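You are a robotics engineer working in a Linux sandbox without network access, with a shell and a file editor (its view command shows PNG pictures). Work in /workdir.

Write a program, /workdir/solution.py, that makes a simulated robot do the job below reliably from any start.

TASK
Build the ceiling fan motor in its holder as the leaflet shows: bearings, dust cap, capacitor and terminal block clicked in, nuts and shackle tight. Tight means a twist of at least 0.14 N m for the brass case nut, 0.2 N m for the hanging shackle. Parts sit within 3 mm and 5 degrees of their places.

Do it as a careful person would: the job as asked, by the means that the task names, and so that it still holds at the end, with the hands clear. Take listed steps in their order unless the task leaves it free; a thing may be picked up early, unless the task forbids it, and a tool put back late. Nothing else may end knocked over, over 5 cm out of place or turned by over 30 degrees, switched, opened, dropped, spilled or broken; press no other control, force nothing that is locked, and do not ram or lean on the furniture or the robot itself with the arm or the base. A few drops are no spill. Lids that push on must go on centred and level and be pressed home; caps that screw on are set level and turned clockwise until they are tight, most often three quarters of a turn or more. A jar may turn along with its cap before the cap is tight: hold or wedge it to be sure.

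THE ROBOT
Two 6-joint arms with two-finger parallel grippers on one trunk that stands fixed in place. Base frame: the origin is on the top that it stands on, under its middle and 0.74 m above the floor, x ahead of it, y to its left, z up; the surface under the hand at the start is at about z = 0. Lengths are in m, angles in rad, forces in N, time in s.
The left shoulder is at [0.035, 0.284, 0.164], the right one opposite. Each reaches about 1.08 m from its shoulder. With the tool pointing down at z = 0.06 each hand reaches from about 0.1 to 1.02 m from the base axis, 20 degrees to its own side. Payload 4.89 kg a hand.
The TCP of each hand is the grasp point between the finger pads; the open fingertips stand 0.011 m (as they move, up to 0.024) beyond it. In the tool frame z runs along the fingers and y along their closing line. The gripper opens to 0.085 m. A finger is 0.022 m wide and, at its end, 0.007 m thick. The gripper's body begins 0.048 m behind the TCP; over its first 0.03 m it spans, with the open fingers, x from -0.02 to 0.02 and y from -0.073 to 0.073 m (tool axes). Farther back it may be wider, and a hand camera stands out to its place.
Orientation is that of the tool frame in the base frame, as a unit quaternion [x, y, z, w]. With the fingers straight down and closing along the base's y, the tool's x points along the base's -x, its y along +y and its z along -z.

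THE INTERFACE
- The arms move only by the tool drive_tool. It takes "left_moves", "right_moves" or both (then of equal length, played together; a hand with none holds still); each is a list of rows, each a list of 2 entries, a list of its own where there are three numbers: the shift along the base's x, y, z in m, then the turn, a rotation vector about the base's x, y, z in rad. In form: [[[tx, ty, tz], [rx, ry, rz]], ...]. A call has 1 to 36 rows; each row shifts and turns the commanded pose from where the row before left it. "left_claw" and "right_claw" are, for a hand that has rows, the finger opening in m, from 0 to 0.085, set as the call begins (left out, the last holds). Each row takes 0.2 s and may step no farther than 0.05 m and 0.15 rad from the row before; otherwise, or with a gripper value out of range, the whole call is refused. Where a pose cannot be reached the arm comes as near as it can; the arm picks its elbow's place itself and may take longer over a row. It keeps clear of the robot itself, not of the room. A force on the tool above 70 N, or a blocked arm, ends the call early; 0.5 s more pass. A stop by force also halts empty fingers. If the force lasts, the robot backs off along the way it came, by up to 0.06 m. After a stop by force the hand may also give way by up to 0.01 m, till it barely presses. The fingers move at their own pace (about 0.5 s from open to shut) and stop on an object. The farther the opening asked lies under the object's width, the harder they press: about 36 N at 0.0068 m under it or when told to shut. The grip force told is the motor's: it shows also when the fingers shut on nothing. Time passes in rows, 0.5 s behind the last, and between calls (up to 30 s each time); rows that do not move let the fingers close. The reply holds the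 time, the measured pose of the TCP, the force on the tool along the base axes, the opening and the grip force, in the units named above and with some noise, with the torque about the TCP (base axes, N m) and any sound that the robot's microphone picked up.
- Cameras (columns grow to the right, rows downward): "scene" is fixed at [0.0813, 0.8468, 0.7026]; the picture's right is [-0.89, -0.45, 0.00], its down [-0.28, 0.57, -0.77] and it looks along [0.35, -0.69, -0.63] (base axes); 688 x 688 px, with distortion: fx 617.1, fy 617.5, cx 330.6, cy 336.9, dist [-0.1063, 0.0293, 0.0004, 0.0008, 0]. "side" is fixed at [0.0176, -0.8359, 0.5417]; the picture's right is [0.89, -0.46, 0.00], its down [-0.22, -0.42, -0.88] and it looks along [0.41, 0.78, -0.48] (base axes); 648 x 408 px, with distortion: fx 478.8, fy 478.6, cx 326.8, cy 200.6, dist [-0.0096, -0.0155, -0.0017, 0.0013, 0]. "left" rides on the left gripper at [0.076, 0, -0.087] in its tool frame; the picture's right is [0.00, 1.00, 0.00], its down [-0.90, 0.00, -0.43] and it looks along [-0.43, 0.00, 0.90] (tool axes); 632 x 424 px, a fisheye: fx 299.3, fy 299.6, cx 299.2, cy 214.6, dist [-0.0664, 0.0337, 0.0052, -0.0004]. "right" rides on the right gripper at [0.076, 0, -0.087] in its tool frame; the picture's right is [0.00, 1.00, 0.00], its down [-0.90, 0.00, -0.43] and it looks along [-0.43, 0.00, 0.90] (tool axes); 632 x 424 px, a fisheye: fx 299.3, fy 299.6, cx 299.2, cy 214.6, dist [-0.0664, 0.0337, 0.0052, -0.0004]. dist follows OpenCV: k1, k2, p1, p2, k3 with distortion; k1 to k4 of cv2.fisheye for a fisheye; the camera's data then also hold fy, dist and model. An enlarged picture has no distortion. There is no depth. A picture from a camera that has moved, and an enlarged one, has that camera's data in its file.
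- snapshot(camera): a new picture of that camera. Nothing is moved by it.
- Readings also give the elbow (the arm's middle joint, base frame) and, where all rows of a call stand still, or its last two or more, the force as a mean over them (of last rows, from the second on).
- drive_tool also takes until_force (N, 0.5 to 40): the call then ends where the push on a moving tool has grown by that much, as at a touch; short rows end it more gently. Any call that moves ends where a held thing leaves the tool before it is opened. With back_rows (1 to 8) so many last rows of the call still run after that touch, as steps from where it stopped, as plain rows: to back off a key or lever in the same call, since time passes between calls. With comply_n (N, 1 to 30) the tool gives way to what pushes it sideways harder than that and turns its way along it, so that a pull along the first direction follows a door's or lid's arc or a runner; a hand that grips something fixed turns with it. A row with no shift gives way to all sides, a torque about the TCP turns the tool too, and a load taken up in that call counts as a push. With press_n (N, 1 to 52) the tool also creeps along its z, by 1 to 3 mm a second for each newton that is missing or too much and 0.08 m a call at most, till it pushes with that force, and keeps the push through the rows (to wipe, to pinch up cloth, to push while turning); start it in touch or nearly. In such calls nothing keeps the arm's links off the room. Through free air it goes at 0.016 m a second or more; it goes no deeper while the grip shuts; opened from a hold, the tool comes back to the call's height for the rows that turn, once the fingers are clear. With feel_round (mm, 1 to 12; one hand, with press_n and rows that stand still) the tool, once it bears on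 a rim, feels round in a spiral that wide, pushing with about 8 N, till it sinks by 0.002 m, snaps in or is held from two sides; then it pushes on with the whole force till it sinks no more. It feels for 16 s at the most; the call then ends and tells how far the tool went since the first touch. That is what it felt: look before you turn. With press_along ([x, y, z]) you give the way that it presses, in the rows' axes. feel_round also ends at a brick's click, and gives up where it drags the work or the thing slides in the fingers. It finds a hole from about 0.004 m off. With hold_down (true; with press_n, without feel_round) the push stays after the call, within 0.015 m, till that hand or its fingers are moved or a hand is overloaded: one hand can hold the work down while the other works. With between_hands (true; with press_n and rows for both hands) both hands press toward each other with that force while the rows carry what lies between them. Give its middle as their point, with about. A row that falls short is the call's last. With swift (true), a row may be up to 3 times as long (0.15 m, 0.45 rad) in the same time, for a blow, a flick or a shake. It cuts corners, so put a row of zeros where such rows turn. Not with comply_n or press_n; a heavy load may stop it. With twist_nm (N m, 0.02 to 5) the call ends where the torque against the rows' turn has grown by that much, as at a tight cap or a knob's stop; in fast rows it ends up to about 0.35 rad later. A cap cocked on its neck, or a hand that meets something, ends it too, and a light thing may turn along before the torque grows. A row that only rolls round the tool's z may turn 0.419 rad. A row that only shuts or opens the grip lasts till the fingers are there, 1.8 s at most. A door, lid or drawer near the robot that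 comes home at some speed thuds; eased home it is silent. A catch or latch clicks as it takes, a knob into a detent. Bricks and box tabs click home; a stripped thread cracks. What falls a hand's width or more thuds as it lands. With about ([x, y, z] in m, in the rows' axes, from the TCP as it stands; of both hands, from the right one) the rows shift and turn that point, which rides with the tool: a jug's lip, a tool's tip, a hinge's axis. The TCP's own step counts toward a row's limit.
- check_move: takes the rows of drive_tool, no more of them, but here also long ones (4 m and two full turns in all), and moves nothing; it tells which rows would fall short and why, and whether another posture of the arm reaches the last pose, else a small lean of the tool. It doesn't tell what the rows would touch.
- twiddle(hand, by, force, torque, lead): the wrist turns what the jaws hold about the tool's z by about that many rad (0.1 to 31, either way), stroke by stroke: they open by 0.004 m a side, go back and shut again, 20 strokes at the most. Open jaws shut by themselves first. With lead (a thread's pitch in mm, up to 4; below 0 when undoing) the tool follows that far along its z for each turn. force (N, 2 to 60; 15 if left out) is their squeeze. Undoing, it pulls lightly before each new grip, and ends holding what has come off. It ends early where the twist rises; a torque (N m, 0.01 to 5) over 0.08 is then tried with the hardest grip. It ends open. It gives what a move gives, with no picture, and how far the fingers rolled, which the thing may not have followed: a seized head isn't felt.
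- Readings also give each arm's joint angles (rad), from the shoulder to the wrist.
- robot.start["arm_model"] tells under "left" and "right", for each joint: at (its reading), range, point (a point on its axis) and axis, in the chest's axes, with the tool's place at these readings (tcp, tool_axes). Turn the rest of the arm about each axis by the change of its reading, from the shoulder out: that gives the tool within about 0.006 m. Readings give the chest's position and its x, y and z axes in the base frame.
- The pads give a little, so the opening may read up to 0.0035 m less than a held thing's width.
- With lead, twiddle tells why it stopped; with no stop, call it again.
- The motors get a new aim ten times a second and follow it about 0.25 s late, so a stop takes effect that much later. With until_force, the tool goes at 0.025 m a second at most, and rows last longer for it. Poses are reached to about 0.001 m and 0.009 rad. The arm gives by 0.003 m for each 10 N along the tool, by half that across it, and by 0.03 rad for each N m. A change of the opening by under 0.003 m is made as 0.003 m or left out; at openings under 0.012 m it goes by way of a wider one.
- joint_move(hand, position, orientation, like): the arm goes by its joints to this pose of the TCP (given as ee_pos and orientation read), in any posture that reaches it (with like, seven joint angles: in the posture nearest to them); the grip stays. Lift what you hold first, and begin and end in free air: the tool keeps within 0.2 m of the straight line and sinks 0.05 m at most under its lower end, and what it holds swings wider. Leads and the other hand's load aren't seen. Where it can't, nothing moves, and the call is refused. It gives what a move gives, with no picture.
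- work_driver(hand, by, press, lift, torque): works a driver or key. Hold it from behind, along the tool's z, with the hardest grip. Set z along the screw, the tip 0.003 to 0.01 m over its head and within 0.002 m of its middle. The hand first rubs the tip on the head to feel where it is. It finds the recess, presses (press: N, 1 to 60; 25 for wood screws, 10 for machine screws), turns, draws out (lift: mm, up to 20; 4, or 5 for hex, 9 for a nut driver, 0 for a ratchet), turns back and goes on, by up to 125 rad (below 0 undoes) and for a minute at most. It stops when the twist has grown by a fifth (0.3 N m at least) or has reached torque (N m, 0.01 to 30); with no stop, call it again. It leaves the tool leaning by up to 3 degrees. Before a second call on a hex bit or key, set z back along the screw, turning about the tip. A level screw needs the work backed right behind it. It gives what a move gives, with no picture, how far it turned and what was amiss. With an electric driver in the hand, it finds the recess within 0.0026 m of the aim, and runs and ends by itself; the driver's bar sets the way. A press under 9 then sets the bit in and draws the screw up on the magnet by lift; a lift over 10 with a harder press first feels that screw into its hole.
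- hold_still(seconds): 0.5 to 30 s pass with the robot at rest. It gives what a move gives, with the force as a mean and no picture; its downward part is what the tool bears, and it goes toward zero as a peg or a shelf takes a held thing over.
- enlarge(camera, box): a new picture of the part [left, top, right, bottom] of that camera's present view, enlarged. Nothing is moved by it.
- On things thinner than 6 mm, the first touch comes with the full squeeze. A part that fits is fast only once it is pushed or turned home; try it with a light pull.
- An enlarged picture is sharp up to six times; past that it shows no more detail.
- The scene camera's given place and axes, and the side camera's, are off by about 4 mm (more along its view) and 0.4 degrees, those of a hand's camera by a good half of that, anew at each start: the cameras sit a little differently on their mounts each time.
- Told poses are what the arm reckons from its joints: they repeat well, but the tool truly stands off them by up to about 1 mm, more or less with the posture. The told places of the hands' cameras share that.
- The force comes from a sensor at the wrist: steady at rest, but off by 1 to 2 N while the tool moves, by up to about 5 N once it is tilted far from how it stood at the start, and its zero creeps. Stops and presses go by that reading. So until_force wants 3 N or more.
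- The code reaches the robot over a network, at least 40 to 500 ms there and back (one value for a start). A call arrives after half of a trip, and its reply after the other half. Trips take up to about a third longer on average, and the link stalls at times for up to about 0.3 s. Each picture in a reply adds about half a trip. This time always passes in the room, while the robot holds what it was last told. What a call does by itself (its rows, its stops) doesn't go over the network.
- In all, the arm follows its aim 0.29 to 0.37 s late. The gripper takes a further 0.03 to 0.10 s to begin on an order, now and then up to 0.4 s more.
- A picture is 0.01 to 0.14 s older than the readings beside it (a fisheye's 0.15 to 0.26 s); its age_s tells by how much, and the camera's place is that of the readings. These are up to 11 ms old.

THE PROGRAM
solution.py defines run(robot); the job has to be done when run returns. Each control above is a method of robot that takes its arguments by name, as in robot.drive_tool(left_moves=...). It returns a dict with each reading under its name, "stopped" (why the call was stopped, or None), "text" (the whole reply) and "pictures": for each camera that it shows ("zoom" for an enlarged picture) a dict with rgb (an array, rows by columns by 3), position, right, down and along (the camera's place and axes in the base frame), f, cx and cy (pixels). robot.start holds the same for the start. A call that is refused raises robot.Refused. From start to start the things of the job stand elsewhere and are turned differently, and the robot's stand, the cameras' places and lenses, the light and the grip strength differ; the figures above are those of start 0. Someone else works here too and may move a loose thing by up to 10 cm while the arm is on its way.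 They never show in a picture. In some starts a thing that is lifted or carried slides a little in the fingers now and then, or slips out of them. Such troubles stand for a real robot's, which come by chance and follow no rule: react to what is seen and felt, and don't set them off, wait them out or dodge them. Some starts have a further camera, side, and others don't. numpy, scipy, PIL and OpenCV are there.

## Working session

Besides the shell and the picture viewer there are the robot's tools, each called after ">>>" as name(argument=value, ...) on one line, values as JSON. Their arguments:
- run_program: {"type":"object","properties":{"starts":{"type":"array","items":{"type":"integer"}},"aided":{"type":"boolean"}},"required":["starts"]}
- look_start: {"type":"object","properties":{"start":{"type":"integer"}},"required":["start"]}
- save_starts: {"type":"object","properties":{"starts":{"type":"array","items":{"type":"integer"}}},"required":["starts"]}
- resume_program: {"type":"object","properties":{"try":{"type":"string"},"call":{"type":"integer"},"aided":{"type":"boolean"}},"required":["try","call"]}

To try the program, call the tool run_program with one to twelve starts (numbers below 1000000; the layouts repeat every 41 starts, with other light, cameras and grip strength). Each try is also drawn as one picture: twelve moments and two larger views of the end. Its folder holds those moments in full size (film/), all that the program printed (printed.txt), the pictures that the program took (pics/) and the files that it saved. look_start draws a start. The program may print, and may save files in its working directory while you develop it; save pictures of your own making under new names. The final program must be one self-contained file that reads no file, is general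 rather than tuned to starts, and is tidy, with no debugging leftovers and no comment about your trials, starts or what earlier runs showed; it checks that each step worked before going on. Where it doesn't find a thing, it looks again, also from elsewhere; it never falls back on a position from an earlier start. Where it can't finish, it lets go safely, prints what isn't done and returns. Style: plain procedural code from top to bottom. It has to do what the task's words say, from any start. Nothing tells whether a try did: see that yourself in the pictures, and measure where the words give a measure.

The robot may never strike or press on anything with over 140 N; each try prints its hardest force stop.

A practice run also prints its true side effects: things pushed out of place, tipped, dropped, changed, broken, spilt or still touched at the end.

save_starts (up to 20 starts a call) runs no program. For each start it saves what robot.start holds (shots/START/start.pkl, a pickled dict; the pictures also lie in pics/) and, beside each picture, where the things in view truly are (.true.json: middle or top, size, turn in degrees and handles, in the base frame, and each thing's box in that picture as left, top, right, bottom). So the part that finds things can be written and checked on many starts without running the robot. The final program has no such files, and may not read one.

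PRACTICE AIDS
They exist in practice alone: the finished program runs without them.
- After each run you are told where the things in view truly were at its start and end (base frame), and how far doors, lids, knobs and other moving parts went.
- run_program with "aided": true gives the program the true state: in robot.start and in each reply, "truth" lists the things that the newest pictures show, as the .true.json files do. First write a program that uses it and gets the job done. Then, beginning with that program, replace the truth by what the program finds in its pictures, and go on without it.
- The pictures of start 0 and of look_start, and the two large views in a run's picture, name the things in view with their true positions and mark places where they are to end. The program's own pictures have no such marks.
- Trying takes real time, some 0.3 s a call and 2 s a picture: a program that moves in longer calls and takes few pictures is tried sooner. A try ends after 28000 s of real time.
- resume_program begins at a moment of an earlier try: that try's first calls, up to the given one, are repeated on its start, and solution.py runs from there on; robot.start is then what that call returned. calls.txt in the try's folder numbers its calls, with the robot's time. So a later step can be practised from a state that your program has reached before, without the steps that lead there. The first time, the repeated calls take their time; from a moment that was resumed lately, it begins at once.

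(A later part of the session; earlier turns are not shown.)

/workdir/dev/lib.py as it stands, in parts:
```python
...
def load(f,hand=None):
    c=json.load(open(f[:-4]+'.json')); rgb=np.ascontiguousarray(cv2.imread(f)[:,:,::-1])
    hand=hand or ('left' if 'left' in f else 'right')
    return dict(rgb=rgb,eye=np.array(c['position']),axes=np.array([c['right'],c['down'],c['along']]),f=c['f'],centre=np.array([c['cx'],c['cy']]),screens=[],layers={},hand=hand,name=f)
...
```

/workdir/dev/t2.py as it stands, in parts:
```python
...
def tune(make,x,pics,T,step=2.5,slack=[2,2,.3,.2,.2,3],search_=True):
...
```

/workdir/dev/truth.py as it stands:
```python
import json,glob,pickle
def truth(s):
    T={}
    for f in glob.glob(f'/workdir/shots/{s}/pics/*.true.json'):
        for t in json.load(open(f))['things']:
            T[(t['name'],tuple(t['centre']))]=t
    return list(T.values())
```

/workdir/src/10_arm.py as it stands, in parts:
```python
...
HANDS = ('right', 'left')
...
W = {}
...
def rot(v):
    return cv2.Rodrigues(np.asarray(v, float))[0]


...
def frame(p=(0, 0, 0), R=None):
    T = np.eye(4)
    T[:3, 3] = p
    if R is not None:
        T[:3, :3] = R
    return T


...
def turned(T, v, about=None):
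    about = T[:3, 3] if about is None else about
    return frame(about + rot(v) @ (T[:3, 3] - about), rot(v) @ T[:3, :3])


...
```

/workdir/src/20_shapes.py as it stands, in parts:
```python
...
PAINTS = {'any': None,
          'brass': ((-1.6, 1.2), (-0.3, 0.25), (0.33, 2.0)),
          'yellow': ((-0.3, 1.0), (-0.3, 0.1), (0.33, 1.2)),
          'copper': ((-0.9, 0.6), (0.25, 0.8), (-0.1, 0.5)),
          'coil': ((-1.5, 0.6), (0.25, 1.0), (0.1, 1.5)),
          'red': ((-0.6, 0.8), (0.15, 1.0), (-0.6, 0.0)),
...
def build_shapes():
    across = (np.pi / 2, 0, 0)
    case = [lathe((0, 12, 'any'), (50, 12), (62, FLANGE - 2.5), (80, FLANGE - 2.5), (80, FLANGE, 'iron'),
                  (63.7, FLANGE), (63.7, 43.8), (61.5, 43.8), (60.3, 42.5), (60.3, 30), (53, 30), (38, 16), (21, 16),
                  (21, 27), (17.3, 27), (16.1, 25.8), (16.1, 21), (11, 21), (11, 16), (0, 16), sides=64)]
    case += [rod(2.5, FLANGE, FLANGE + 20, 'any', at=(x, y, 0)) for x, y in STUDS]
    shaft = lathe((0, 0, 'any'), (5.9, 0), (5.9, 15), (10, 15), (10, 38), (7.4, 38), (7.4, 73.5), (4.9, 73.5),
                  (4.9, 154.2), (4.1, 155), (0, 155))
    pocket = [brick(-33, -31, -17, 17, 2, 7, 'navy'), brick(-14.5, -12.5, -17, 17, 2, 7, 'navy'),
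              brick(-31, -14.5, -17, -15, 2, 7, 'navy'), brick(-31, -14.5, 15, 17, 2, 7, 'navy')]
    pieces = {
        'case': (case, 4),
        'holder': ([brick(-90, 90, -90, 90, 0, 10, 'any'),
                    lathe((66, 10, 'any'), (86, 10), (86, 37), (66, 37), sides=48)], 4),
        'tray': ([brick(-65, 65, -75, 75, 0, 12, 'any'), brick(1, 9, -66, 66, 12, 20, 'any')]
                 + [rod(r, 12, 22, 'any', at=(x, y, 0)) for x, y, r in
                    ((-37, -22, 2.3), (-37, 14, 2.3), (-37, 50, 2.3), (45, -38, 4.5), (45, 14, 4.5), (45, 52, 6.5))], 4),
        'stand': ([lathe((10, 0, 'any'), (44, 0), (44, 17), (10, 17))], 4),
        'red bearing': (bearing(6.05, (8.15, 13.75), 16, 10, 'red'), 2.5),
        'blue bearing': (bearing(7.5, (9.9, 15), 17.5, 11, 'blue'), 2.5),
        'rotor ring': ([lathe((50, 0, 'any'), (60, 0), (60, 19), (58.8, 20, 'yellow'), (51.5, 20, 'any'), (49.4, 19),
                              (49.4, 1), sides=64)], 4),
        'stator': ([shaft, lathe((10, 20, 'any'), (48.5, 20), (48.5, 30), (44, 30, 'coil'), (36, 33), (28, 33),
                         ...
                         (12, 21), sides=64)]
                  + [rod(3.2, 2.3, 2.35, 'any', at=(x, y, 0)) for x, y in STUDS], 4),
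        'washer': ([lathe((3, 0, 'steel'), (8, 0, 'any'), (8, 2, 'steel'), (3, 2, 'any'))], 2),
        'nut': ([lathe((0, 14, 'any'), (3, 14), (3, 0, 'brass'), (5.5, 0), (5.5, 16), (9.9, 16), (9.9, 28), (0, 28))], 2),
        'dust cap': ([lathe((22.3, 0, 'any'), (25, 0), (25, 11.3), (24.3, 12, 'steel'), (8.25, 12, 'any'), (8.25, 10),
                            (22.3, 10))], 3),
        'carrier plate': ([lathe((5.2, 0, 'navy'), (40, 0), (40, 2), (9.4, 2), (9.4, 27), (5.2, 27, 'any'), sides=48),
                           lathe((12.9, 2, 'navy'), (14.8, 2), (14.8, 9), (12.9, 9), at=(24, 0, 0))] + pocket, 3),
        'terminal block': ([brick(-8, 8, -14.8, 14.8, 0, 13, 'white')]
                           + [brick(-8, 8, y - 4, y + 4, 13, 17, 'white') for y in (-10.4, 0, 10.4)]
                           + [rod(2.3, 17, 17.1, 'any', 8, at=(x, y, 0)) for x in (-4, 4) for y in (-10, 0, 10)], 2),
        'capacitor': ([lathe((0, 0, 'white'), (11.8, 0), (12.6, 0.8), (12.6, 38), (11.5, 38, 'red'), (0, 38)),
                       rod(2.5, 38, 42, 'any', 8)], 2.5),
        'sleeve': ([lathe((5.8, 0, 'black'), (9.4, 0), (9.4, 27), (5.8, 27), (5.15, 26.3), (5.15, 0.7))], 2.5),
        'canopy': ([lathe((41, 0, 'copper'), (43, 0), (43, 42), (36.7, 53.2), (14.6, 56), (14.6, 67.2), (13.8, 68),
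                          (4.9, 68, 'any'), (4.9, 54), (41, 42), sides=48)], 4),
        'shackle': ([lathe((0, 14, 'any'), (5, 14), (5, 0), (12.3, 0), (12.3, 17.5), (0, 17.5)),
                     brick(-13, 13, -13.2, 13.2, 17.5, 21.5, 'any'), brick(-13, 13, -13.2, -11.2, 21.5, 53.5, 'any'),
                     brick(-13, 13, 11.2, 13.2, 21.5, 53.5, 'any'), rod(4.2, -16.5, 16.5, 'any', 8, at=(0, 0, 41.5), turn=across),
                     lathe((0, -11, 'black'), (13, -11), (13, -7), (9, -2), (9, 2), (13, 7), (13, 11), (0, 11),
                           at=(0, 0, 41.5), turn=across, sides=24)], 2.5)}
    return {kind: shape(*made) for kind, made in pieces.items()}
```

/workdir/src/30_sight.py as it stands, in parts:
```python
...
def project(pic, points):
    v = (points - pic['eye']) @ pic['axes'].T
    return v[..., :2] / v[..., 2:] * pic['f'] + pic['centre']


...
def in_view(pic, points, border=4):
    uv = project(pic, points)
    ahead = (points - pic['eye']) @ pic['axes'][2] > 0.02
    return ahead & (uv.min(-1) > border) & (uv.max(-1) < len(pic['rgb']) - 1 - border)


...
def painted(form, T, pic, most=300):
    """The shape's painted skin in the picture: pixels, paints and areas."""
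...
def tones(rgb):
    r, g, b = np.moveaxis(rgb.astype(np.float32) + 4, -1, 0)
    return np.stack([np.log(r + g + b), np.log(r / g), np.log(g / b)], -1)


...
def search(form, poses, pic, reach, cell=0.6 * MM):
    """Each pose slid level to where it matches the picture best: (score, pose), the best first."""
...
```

```bash
cd /workdir
sed -i "s/brick(-8, 8, -14.8, 14.8, 0, 13, 'white')/brick(-8, 8, -15, 15, 0, 12, 'white')/; s/\[brick(-8, 8, y - 4, y + 4, 13, 17, 'white') for y in (-10.4, 0, 10.4)\]/[brick(-7.8, 7.8, y - 3.9, y + 3.9, 12, 17, 'white') for y in (-10.2, 0, 10.2)]/; s/(12.3, 0), (12.3, 17.5), (0, 17.5))/(12, 0), (12, 17.2), (0, 17.2))/; s/brick(-13, 13, -13.2, 13.2, 17.5, 21.5/brick(-13, 13, -13.2, 13.2, 17.2, 21/; s/21.5, 53.5, 'any')/21, 53, 'any')/g; s/(10, 38), (7.4, 38), (7.4, 73.5), (4.9, 73.5)/(10, 39), (7.4, 39), (7.4, 74), (4.9, 74)/; s/brick(-65, 65, -75, 75, 0, 12, 'any'), brick(1, 9/brick(-65, 65, -75, 75, 0, 12, 'any'), brick(0, 8/; s/brick(-90, 90, -90, 90, 0, 10, 'any')/brick(-92, 92, -92, 92, 0, 10, 'any')/" src/20_shapes.py
cat >> dev/lib.py <<'EOF'
sys.path.insert(0,'/workdir/dev')
from truth import truth
NAMES={'bright rotor ring':'rotor ring','rewound stator':'stator','brass spacer':'spacer','small copper-brown cover':'cover','case washer':'washer','blue carrier plate':'carrier plate','black rubber sleeve':'sleeve','copper-brown canopy':'canopy','red-sealed bearing':'red bearing','brass case nut':'nut','blue-sealed bearing':'blue bearing','steel dust cap':'dust cap'}
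def survey_dir(s): return '/workdir/runs/007_start0' if s==0 else f'/workdir/runs/008_start{s}'
EOF
cat > dev/t3.py <<'EOF'
exec(open('/workdir/dev/lib.py').read())
import collections
S=collections.defaultdict(list)
for s in range(13):
    pics=[load(f) for f in sorted(glob.glob(survey_dir(s)+'/s_*.png'))]
    for h in HANDS:
        t=np.vstack([tones(p['rgb'][::8,::8]).reshape(-1,3) for p in pics if p['hand']==h and p['name'][-5] in '145'])
        W['bench'][h]=np.median(t[(t[:,1]>.1)&(t[:,2]>.1)],0)
    print(s,[W['bench'][h].round(2).tolist() for h in HANDS],end=' ') if s<5 else 0
    for p in pics:
        tn=tones(cv2.GaussianBlur(p['rgb'],(0,0),.7))-W['bench'][p['hand']]
        if p['name'][-5]=='4': S['wood'].append(tn[200:450:10,200:500:10].reshape(-1,3))
        for t in truth(s):
            k=NAMES[t['name']]; f=SH[k]
            if t['tilt'] not in (0,90): continue
            R=rot([0,0,np.radians(t['yaw'])]) if t['tilt']==0 else rot([0,0,np.radians(t['yaw'])])@rot([0,np.pi/2,0])
            T=frame(np.array(t['centre'])-R@f['middle'],R)
            if not in_view(p,T[:3,3],60) or project(p,T[:3,3])[1]>440: continue
            Ts=[T] if t['tilt']==0 else [turned(T,[0,0,a],np.array(t['centre'])) for a in np.arange(4)*np.pi/2]
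            sc,T=search(f,Ts,p,.006)[0]; S['score '+k].append([[sc]*3])
            uv,pa,ar=painted(f,T,p); v=tn[uv[:,1].round().astype(int),uv[:,0].round().astype(int)]
            for i in set(pa): S[k+':'+list(PAINTS)[i]].append(v[pa==i][np.random.choice((pa==i).sum(),40,p=ar[pa==i]/ar[pa==i].sum())])
            if k=='washer':
                u=project(p,T[:3,3]+[-.02,0,-.008]).astype(int); S['tray'].append(tn[u[1]-3:u[1]+3,u[0]-3:u[0]+3].reshape(-1,3))
print()
for k in sorted(S):
    v=np.vstack(S[k]); q=np.percentile(v,[3,15,50,85,97],axis=0).T.round(2)
    print(k.ljust(22),*( [q[0],len(v),v.min().round(2)] if k.startswith('score') else q))
EOF
python3 dev/t3.py
```

```text
0 [[5.670000076293945, 0.23999999463558197, 0.3100000023841858], [5.690000057220459, 0.30000001192092896, 0.3400000035762787]] 1 [[5.880000114440918, 0.23999999463558197, 0.2800000011920929], [5.739999771118164, 0.3199999928474426, 0.3400000035762787]] 2 [[5.820000171661377, 0.28999999165534973, 0.3400000035762787], [5.800000190734863, 0.23999999463558197, 0.28999999165534973]] 3 [[5.78000020980835, 0.27000001072883606, 0.33000001311302185], [5.690000057220459, 0.25, 0.3199999928474426]] 4 [[5.869999885559082, 0.23000000417232513, 0.3100000023841858], [5.829999923706055, 0.23000000417232513, 0.3199999928474426]] 
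blue bearing:blue      [-0.3  -0.21 -0.11  0.1   0.51] [-0.6  -0.5  -0.4  -0.27 -0.2 ] [-0.84 -0.77 -0.66 -0.48 -0.34]
blue bearing:steel     [-0.01  0.14  0.33  0.7   0.9 ] [-0.28 -0.25 -0.21 -0.18 -0.15] [-0.42 -0.35 -0.3  -0.25 -0.21]
canopy:copper          [-0.58 -0.36 -0.06  0.12  0.21] [0.27 0.31 0.34 0.4  0.43] [0.03 0.07 0.13 0.22 0.29]
carrier plate:navy     [-1.29 -0.82 -0.44 -0.16  0.  ] [-0.35 -0.32 -0.29 -0.24 -0.19] [-0.56 -0.51 -0.47 -0.41 -0.34]
cover:copper           [-0.77 -0.34 -0.17  0.01  0.1 ] [0.28 0.32 0.36 0.39 0.42] [0.03 0.07 0.13 0.18 0.24]
dust cap:steel         [-0.15  0.03  0.2   0.71  0.93] [-0.25 -0.21 -0.16 -0.14 -0.12] [-0.27 -0.23 -0.2  -0.17 -0.14]
nut:brass              [-0.71 -0.4  -0.13  0.2   0.54] [-0.11 -0.    0.05  0.1   0.15] [0.12 0.28 0.44 0.57 0.72]
red bearing:red        [-0.35 -0.24 -0.07  0.14  0.36] [0.05 0.23 0.47 0.69 0.79] [-0.26 -0.23 -0.18 -0.15 -0.12]
red bearing:steel      [-0.13  0.09  0.25  0.79  0.87] [-0.24 -0.21 -0.15 -0.11 -0.04] [-0.32 -0.29 -0.25 -0.23 -0.21]
rotor ring:yellow      [0.23 0.26 0.32 0.4  0.49] [-0.05 -0.05 -0.04 -0.02 -0.01] [0.3  0.37 0.44 0.51 0.55]
score blue bearing     [0.63 0.76 0.83 0.87 0.89] 20 0.58
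score canopy           [0.62 0.69 0.72 0.75 0.78] 23 0.57
score carrier plate    [0.41 0.47 0.61 0.68 0.7 ] 24 0.39
score cover            [0.62 0.71 0.77 0.78 0.79] 22 0.59
score dust cap         [0.67 0.8  0.88 0.89 0.93] 25 0.64
score nut              [0.49 0.6  0.64 0.69 0.72] 57 0.44
score red bearing      [0.76 0.83 0.87 0.91 0.92] 20 0.76
score rotor ring       [0.79 0.82 0.85 0.88 0.89] 22 0.79
score sleeve           [0.65 0.7  0.78 0.83 0.84] 24 0.59
score spacer           [0.65 0.68 0.8  0.88 0.89] 21 0.63
score stator           [0.48 0.49 0.52 0.54 0.55] 23 0.46
score washer           [0.73 0.82 0.89 0.95 0.96] 55 0.58
sleeve:black           [-2.88 -1.93 -1.02 -0.73 -0.6 ] [-0.24 -0.18 -0.15 -0.07 -0.  ] [-0.34 -0.28 -0.23 -0.14 -0.06]
spacer:brass           [-1.15 -0.79 -0.07  0.48  0.72] [-0.22 -0.06  0.04  0.17  0.27] [-0.07  0.26  0.38  0.61  1.  ]
stator:coil            [-1.11 -0.86 -0.58 -0.19  0.2 ] [-0.09 -0.04  0.33  0.49  0.58] [-0.14 -0.09  0.21  0.42  0.6 ]
tray                   [-0.13  0.03  0.14  0.22  0.32] [-0.02 -0.01  0.    0.02  0.03] [0.03 0.05 0.08 0.1  0.12]
washer:steel           [-0.04  0.05  0.37  0.75  0.87] [-0.28 -0.21 -0.15 -0.13 -0.11] [-0.26 -0.21 -0.19 -0.16 -0.13]
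wood                   [-0.56 -0.15  0.03  0.16  0.31] [-0.24 -0.02  0.    0.02  0.05] [-0.34 -0.02  0.    0.04  0.11]
```

```bash
cd /workdir; ls; ls src dev runs
```

```text
dev
pics
runs
shots
solution.py
src
start0
dev:
base0.py
chk.pkl
e1.py
e2.py
e3.py
e4.py
kin.py
leaflet.png
lib.py
m.png
m1.py
m2.py
m3.py
m4.py
m5.py
meas.py
mont.py
ortho.py
t1.py
t2.py
t3.py
truth.py

runs:
002_start0
003_start0
004_start0
005_start0
006_start0
007_start0
008_start1
008_start10
008_start11
008_start12
008_start2
008_start3
008_start4
008_start5
008_start6
008_start7
008_start8
008_start9

src:
10_arm.py
20_shapes.py
30_sight.py
```

```bash
cd /workdir; cat src/10_arm.py; cat src/20_shapes.py
```

```text
import cv2
import numpy as np
from scipy.ndimage import maximum_filter
from scipy.spatial.transform import Rotation

MM = 0.001
UP = np.array([0., 0., 1.])
HANDS = ('right', 'left')
OTHER = {'left': 'right', 'right': 'left'}
MIRROR = {'left': np.array([1., -1., 1.]), 'right': np.ones(3)}
SHOULDER = np.array([0.06, -0.42, 0.164])
JOINT_LOW = np.array([-2.9, -1.6, 0.2, -1.1, 0.45, -3.0])
JOINT_HIGH = np.array([2.9, 1.9, 2.8, 4.7, 2.7, 3.0])
CAMERA_AT = np.array([0.076, 0., -0.087])
STILL = [[0, 0, 0], [0, 0, 0]]

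W = {}


class Trouble(Exception):
    """A step did not work."""


# ---------------------------------------------------------------- geometry

def rot(v):
    return cv2.Rodrigues(np.asarray(v, float))[0]


def rotvec(R):
    return Rotation.from_matrix(R).as_rotvec()


def norm(v):
    return np.linalg.norm(v, axis=-1)


def unit(v):
    v = np.asarray(v, float)
    return v / (norm(v)[..., None] + 1e-12)


def cross(a, b):
    return np.array([a[1] * b[2] - a[2] * b[1], a[2] * b[0] - a[0] * b[2], a[0] * b[1] - a[1] * b[0]])


def level(angle):
    return np.array([np.cos(angle), np.sin(angle), 0.])


def frame(p=(0, 0, 0), R=None):
    T = np.eye(4)
    T[:3, 3] = p
    if R is not None:
        T[:3, :3] = R
    return T


def inverse(T):
    return frame(-T[:3, :3].T @ T[:3, 3], T[:3, :3].T)


def moved(T, points):
    return points @ T[:3, :3].T + T[:3, 3]


def shifted(T, d):
    return frame(T[:3, 3] + d, T[:3, :3])


def turned(T, v, about=None):
    about = T[:3, 3] if about is None else about
    return frame(about + rot(v) @ (T[:3, 3] - about), rot(v) @ T[:3, :3])


def swing(a, b):
    """The shortest turn that takes direction a to direction b, as a rotation vector."""
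    n = cross(a, b)
    return (unit(n) if norm(n) > 1e-9 else np.array([1., 0, 0])) * np.arctan2(norm(n), a @ b)


def heading(v):
    return np.arctan2(v[1], v[0])


def tilt_of(T):
    return np.arccos(np.clip(T[2, 2], -1, 1))


def downward(yaw, lean=0.):
    """Tool axes with the fingers down, leaning towards yaw. At a positive lean the camera is on the upper side."""
    return rot([0, 0, yaw]) @ rot([0, np.pi - lean, 0]) @ rot([0, 0, np.pi])


# ---------------------------------------------------------------- the arms' shape

def joints_for(hand, T):
    m = MIRROR[hand]
    z, x = T[:3, 2] * m, T[:3, 0] * m
    w = T[:3, 3] * m - 0.242 * z - SHOULDER
    r = np.hypot(w[0], w[1])
    if r < 0.15:
        return None
    q1 = heading(w) - np.arcsin(0.134 / r)
    ahead, side = level(q1), level(q1 + np.pi / 2)
    u = unit(cross(z, side))
    a, b = (w - 0.1 * u) @ ahead, (w - 0.1 * u)[2]
    c = (a * a + b * b - 0.425 ** 2 - 0.392 ** 2) / (2 * 0.425 * 0.392)
    if abs(c) > 1:
        return None
    q3 = np.arccos(c)
    q2 = np.arctan2(a, b) - np.arctan2(0.392 * np.sin(q3), 0.425 + 0.392 * c)
    q = np.array([q1, q2, q3, q2 + q3 + np.arctan2(u[2], u @ ahead), np.arccos(z @ side),
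                  np.arctan2(x @ cross(u, z), -x @ u)])
    return q if np.all(q > JOINT_LOW) and np.all(q < JOINT_HIGH) else None


def arm_at(hand, q):
    """The tool's frame, and balls (x, y, z, radius) that fill the arm: 28 for its links, then 12 for its wrist."""
    ahead, side = level(q[0]), level(q[0] + np.pi / 2)
    elbow = SHOULDER + 0.425 * (ahead * np.sin(q[1]) + UP * np.cos(q[1]))
    wrist = elbow + 0.392 * (ahead * np.sin(q[1] + q[2]) + UP * np.cos(q[1] + q[2]))
    u = ahead * np.cos(q[3] - q[1] - q[2]) + UP * np.sin(q[3] - q[1] - q[2])
    z = side * np.cos(q[4]) + cross(side, u) * np.sin(q[4])
    x = cross(u, z) * np.sin(q[5]) - u * np.cos(q[5])
    w = wrist + 0.134 * side + 0.1 * u
    links = [(SHOULDER - 0.14 * UP, SHOULDER + 0.01 * UP, 0.072, 4),
             (SHOULDER + 0.06 * side, SHOULDER + 0.16 * side, 0.066, 4),
             (0.9 * SHOULDER + 0.1 * elbow + 0.138 * side, elbow + 0.138 * side, 0.058, 9),
             (elbow + 0.01 * side, elbow + 0.16 * side, 0.064, 3),
             (0.9 * elbow + 0.1 * wrist, 0.15 * elbow + 0.85 * wrist, 0.046, 8),
             (wrist - 0.02 * side, wrist + 0.09 * side, 0.047, 4),
             (w - 0.125 * u, w - 0.04 * u, 0.047, 3),
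             (w - 0.025 * z, w + 0.09 * z, 0.045, 5)]
    m = MIRROR[hand]
    balls = np.vstack([np.c_[np.linspace(a, b, n) * m, np.full(n, r)] for a, b, r, n in links])
    return frame((w + 0.242 * z) * m, np.c_[x * m, cross(z * m, x * m), z * m]), balls


def finger_reach(width):
    """How far the fingertips stand beyond the TCP at this opening."""
    return 0.0243 - 0.05715 + np.sqrt(0.05715 ** 2 - ((width - 0.012) / 2) ** 2)


def hand_boxes(width, shut=None):
    """Low and high corners of boxes that fill the hand while it shuts from width to shut. The pads come first."""
    shut = width if shut is None else shut
    tip, root = finger_reach(shut) / MM, finger_reach(width) / MM - 37.5
    a, b = shut / 2 / MM, width / 2 / MM
    finger = [(-11, a, root, 11, b + 7, tip), (-8, a + 7, root, 8, b + 14, tip - 6),
              (-14, a + 1, root - 22, 14, b + 36, root + 4)]
    boxes = [box for x0, y0, z0, x1, y1, z1 in finger
             for box in ((x0, y0, z0, x1, y1, z1), (x0, -y1, z0, x1, -y0, z1))]
    span = 67 + b / 5
    boxes += [(-21, -span, -100, 21, span, -46), (-21, a - 8, -50, 21, b + 20, root - 8),
              (-21, -b - 20, -50, 21, 8 - a, root - 8), (-40, -32, -160, 40, 32, -98), (-26, -41, -160, 26, 41, -98),
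              (-58, -22, -122, -30, 22, -80), (62, -17, -116, 101, 17, -79), (38, -8, -128, 75, 8, -100)]
    return np.array(boxes).reshape(-1, 2, 3) * MM


def box_gaps(boxes, points):
    """Distance of every point from every box (below zero inside)."""
    d = np.maximum(boxes[:, None, 0] - points, points - boxes[:, None, 1])
    return np.sqrt((np.maximum(d, 0) ** 2).sum(-1)) + np.minimum(d.max(-1), 0)


def ball_gap(a, b):
    return (norm(a[:, None, :3] - b[:, :3]) - a[:, None, 3] - b[:, 3]).min()


def own_gap(T, balls, boxes):
    """How near the hand and wrist come to their own arm."""
    hand = box_gaps(boxes, moved(inverse(T), balls[:28, :3])) - balls[:28, 3]
    return min(hand.min(), ball_gap(balls[32:], balls[:17]))


# ---------------------------------------------------------------- the parts' shapes (in mm, z up as they are fitted)

def lathe(*profile, at=(0, 0, 0), turn=(0, 0, 0), sides=32, stretch=(1, 1)):
    """A turned body. The profile runs outwards, up and inwards: (radius, height[, paint from here on])."""
    paint = []
    for point in profile:
        paint.append(point[2] if len(point) > 2 else paint[-1])
    rz = np.array([point[:2] for point in profile], float)
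    a = (np.arange(sides) + 0.5) * 2 * np.pi / sides
    ring = np.c_[np.cos(a), np.sin(a)] * stretch * (1 + (np.pi / sides) ** 2 / 3 if sides > 6 else 1)
    grid = np.dstack([rz[:, None, :1] * ring, np.repeat(rz[:, 1:], sides, 1)])
    return (grid @ rot(turn).T + at) * MM, paint


def brick(x0, x1, y0, y1, z0, z1, paint):
    return lathe((0, z0, paint), (2 ** 0.5, z0), (2 ** 0.5, z1), (0, z1), sides=4,
                 at=((x0 + x1) / 2, (y0 + y1) / 2, 0), stretch=((x1 - x0) / 2, (y1 - y0) / 2))


def rod(r, z0, z1, paint, sides=16, **place):
    return lathe((0, z0, paint), (r, z0), (r, z1), (0, z1), sides=sides, **place)


def shape(pieces, step):
    """Faces of the pieces, and samples of their edges and of their skin, about step mm apart."""
    faces, edges, skin = [], [], []
    for grid, paint in pieces:
        quads = np.stack([grid, np.roll(grid, -1, 1), np.roll(grid, (-1, -1), (0, 1)), np.roll(grid, -1, 0)], 2)
        normals = np.cross(quads[:, :, 2] - quads[:, :, 0], quads[:, :, 3] - quads[:, :, 1])
        real, normals, sides = norm(normals)[:, 0] > 1e-10, unit(normals), grid.shape[1]
        for i in np.flatnonzero(real):
            faces.append(quads[i])
            a, b, c, d = quads[i].transpose(1, 0, 2)
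            crease = normals[i, 0] @ normals[i - 1, 0] < 0.93 or paint[i] != paint[i - 1]
            for p, q, beside, sharp in ((a, b, normals[i - 1], crease), (a, d, np.roll(normals[i], 1, 0), sides <= 6)):
                length = norm(q - p).max()
                if length > 1e-5 and np.abs(beside - normals[i]).max() + (q is b) * sharp > 1e-6:
                    count = int(length / step / MM) + 1
                    for s in (np.arange(count) + 0.5) / count:
                        edges.append(np.c_[p + s * (q - p), unit(q - p), normals[i], beside,
                                           np.full(sides, sharp), norm(q - p) / count])
            rows = int(norm(d - a).max() / step / MM) + 1
            for t in (np.arange(rows) + 0.5) / rows:
                p, q = a + t * (d - a), b + t * (c - b)
                count = int(norm(q - p).max() / step / MM) + 1
                for s in (np.arange(count) + 0.5) / count:
                    skin.append(np.c_[p + s * (q - p), normals[i], norm(q - p) * norm(d - a) / count / rows,
                                      np.full(sides, list(PAINTS).index(paint[i]))])
    edges, skin = np.vstack(edges), np.vstack(skin)
    cloud = np.vstack([edges[edges[:, 12] > 0, :3], skin[:, :3]])
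    cloud = cloud[np.unique(np.round(cloud / step / MM), axis=0, return_index=True)[1]]
    low, high = cloud.min(0), cloud.max(0)
    return dict(faces=np.vstack(faces), edges=edges, skin=skin, cloud=cloud, middle=(low + high) / 2,
                height=high[2], size=norm(cloud - (low + high) / 2).max())


# Each paint's ranges of log brightness, log red/green and log green/blue, against those of the bench top.
PAINTS = {'any': None,
          'brass': ((-1.6, 1.2), (-0.3, 0.25), (0.33, 2.0)),
          'yellow': ((-0.3, 1.0), (-0.3, 0.1), (0.33, 1.2)),
          'copper': ((-0.9, 0.6), (0.25, 0.8), (-0.1, 0.5)),
          'coil': ((-1.5, 0.6), (0.25, 1.0), (0.1, 1.5)),
          'red': ((-0.6, 0.8), (0.15, 1.0), (-0.6, 0.0)),
          'blue': ((-0.7, 0.7), (-1.0, -0.4), (-1.3, -0.6)),
          'navy': ((-1.3, 0.0), (-0.7, -0.25), (-1.0, -0.45)),
          'black': ((-3.0, -0.85), (-0.6, -0.05), (-0.7, -0.05)),
          'white': ((0.1, 1.2), (-0.45, -0.1), (-0.5, -0.1)),
          'steel': ((-0.4, 1.2), (-0.45, -0.1), (-0.55, -0.1)),
          'iron': ((-1.5, 0.1), (-0.45, -0.1), (-0.5, -0.1))}

STUD_RADIUS = 73
STUDS = [level(a)[:2] * STUD_RADIUS for a in np.radians([0, 120, 240])]
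FLANGE = 41.0
WASHER_PITCH = 46


def bearing(bore, seal, outer, height, paint):
    return [lathe((bore + 0.7, 0, 'steel'), (seal[0], 0, paint), (seal[1], 0, 'steel'), (outer - 0.4, 0, 'any'),
                  (outer, 0.4), (outer, height - 0.4), (outer - 0.4, height, 'steel'), (seal[1], height, paint),
                  (seal[0], height, 'steel'), (bore + 0.7, height, 'any'), (bore, height - 0.7), (bore, 0.7))]


def build_shapes():
    across = (np.pi / 2, 0, 0)
    case = [lathe((0, 12, 'any'), (50, 12), (62, FLANGE - 2.5), (80, FLANGE - 2.5), (80, FLANGE, 'iron'),
                  (63.7, FLANGE), (63.7, 43.8), (61.5, 43.8), (60.3, 42.5), (60.3, 30), (53, 30), (38, 16), (21, 16),
                  (21, 27), (17.3, 27), (16.1, 25.8), (16.1, 21), (11, 21), (11, 16), (0, 16), sides=64)]
    case += [rod(2.5, FLANGE, FLANGE + 20, 'any', at=(x, y, 0)) for x, y in STUDS]
    shaft = lathe((0, 0, 'any'), (5.9, 0), (5.9, 15), (10, 15), (10, 39), (7.4, 39), (7.4, 74), (4.9, 74),
                  (4.9, 154.2), (4.1, 155), (0, 155))
    pocket = [brick(-33, -31, -17, 17, 2, 7, 'navy'), brick(-14.5, -12.5, -17, 17, 2, 7, 'navy'),
              brick(-31, -14.5, -17, -15, 2, 7, 'navy'), brick(-31, -14.5, 15, 17, 2, 7, 'navy')]
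    pieces = {
        'case': (case, 4),
        'holder': ([brick(-92, 92, -92, 92, 0, 10, 'any'),
                    lathe((66, 10, 'any'), (86, 10), (86, 37), (66, 37), sides=48)], 4),
        'tray': ([brick(-65, 65, -75, 75, 0, 12, 'any'), brick(0, 8, -66, 66, 12, 20, 'any')]
                 + [rod(r, 12, 22, 'any', at=(x, y, 0)) for x, y, r in
                    ((-37, -22, 2.3), (-37, 14, 2.3), (-37, 50, 2.3), (45, -38, 4.5), (45, 14, 4.5), (45, 52, 6.5))], 4),
        'stand': ([lathe((10, 0, 'any'), (44, 0), (44, 17), (10, 17))], 4),
        'red bearing': (bearing(6.05, (8.15, 13.75), 16, 10, 'red'), 2.5),
        'blue bearing': (bearing(7.5, (9.9, 15), 17.5, 11, 'blue'), 2.5),
        'rotor ring': ([lathe((50, 0, 'any'), (60, 0), (60, 19), (58.8, 20, 'yellow'), (51.5, 20, 'any'), (49.4, 19),
                              (49.4, 1), sides=64)], 4),
        'stator': ([shaft, lathe((10, 20, 'any'), (48.5, 20), (48.5, 30), (44, 30, 'coil'), (36, 33), (28, 33),
                                 (19, 30, 'any'), (10, 30), sides=48)], 3),
        'spacer': ([lathe((8.3, 0, 'brass'), (10.7, 0), (10.7, 14), (8.3, 14), (7.65, 13.3), (7.65, 0.7))], 2.5),
        'cover': ([lathe((61, 0, 'copper'), (80, 0), (80, 2.3), (63.9, 2.3), (63.9, 11), (61.6, 14.5), (42, 20.5),
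                         (22, 23, 'any'), (22, 34.3), (21.4, 35), (18.7, 35), (17.7, 33.8), (17.7, 28), (12, 28),
                         (12, 21), sides=64)]
                  + [rod(3.2, 2.3, 2.35, 'any', at=(x, y, 0)) for x, y in STUDS], 4),
        'washer': ([lathe((3, 0, 'steel'), (8, 0, 'any'), (8, 2, 'steel'), (3, 2, 'any'))], 2),
        'nut': ([lathe((0, 14, 'any'), (3, 14), (3, 0, 'brass'), (5.5, 0), (5.5, 16), (9.9, 16), (9.9, 28), (0, 28))], 2),
        'dust cap': ([lathe((22.3, 0, 'any'), (25, 0), (25, 11.3), (24.3, 12, 'steel'), (8.25, 12, 'any'), (8.25, 10),
                            (22.3, 10))], 3),
        'carrier plate': ([lathe((5.2, 0, 'navy'), (40, 0), (40, 2), (9.4, 2), (9.4, 27), (5.2, 27, 'any'), sides=48),
                           lathe((12.9, 2, 'navy'), (14.8, 2), (14.8, 9), (12.9, 9), at=(24, 0, 0))] + pocket, 3),
        'terminal block': ([brick(-8, 8, -15, 15, 0, 12, 'white')]
                           + [brick(-7.8, 7.8, y - 3.9, y + 3.9, 12, 17, 'white') for y in (-10.2, 0, 10.2)]
                           + [rod(2.3, 17, 17.1, 'any', 8, at=(x, y, 0)) for x in (-4, 4) for y in (-10, 0, 10)], 2),
        'capacitor': ([lathe((0, 0, 'white'), (11.8, 0), (12.6, 0.8), (12.6, 38), (11.5, 38, 'red'), (0, 38)),
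                       rod(2.5, 38, 42, 'any', 8)], 2.5),
        'sleeve': ([lathe((5.8, 0, 'black'), (9.4, 0), (9.4, 27), (5.8, 27), (5.15, 26.3), (5.15, 0.7))], 2.5),
        'canopy': ([lathe((41, 0, 'copper'), (43, 0), (43, 42), (36.7, 53.2), (14.6, 56), (14.6, 67.2), (13.8, 68),
                          (4.9, 68, 'any'), (4.9, 54), (41, 42), sides=48)], 4),
        'shackle': ([lathe((0, 14, 'any'), (5, 14), (5, 0), (12, 0), (12, 17.2), (0, 17.2)),
                     brick(-13, 13, -13.2, 13.2, 17.2, 21, 'any'), brick(-13, 13, -13.2, -11.2, 21, 53, 'any'),
                     brick(-13, 13, 11.2, 13.2, 21, 53, 'any'), rod(4.2, -16.5, 16.5, 'any', 8, at=(0, 0, 41.5), turn=across),
                     lathe((0, -11, 'black'), (13, -11), (13, -7), (9, -2), (9, 2), (13, 7), (13, 11), (0, 11),
                           at=(0, 0, 41.5), turn=across, sides=24)], 2.5)}
    return {kind: shape(*made) for kind, made in pieces.items()}
```

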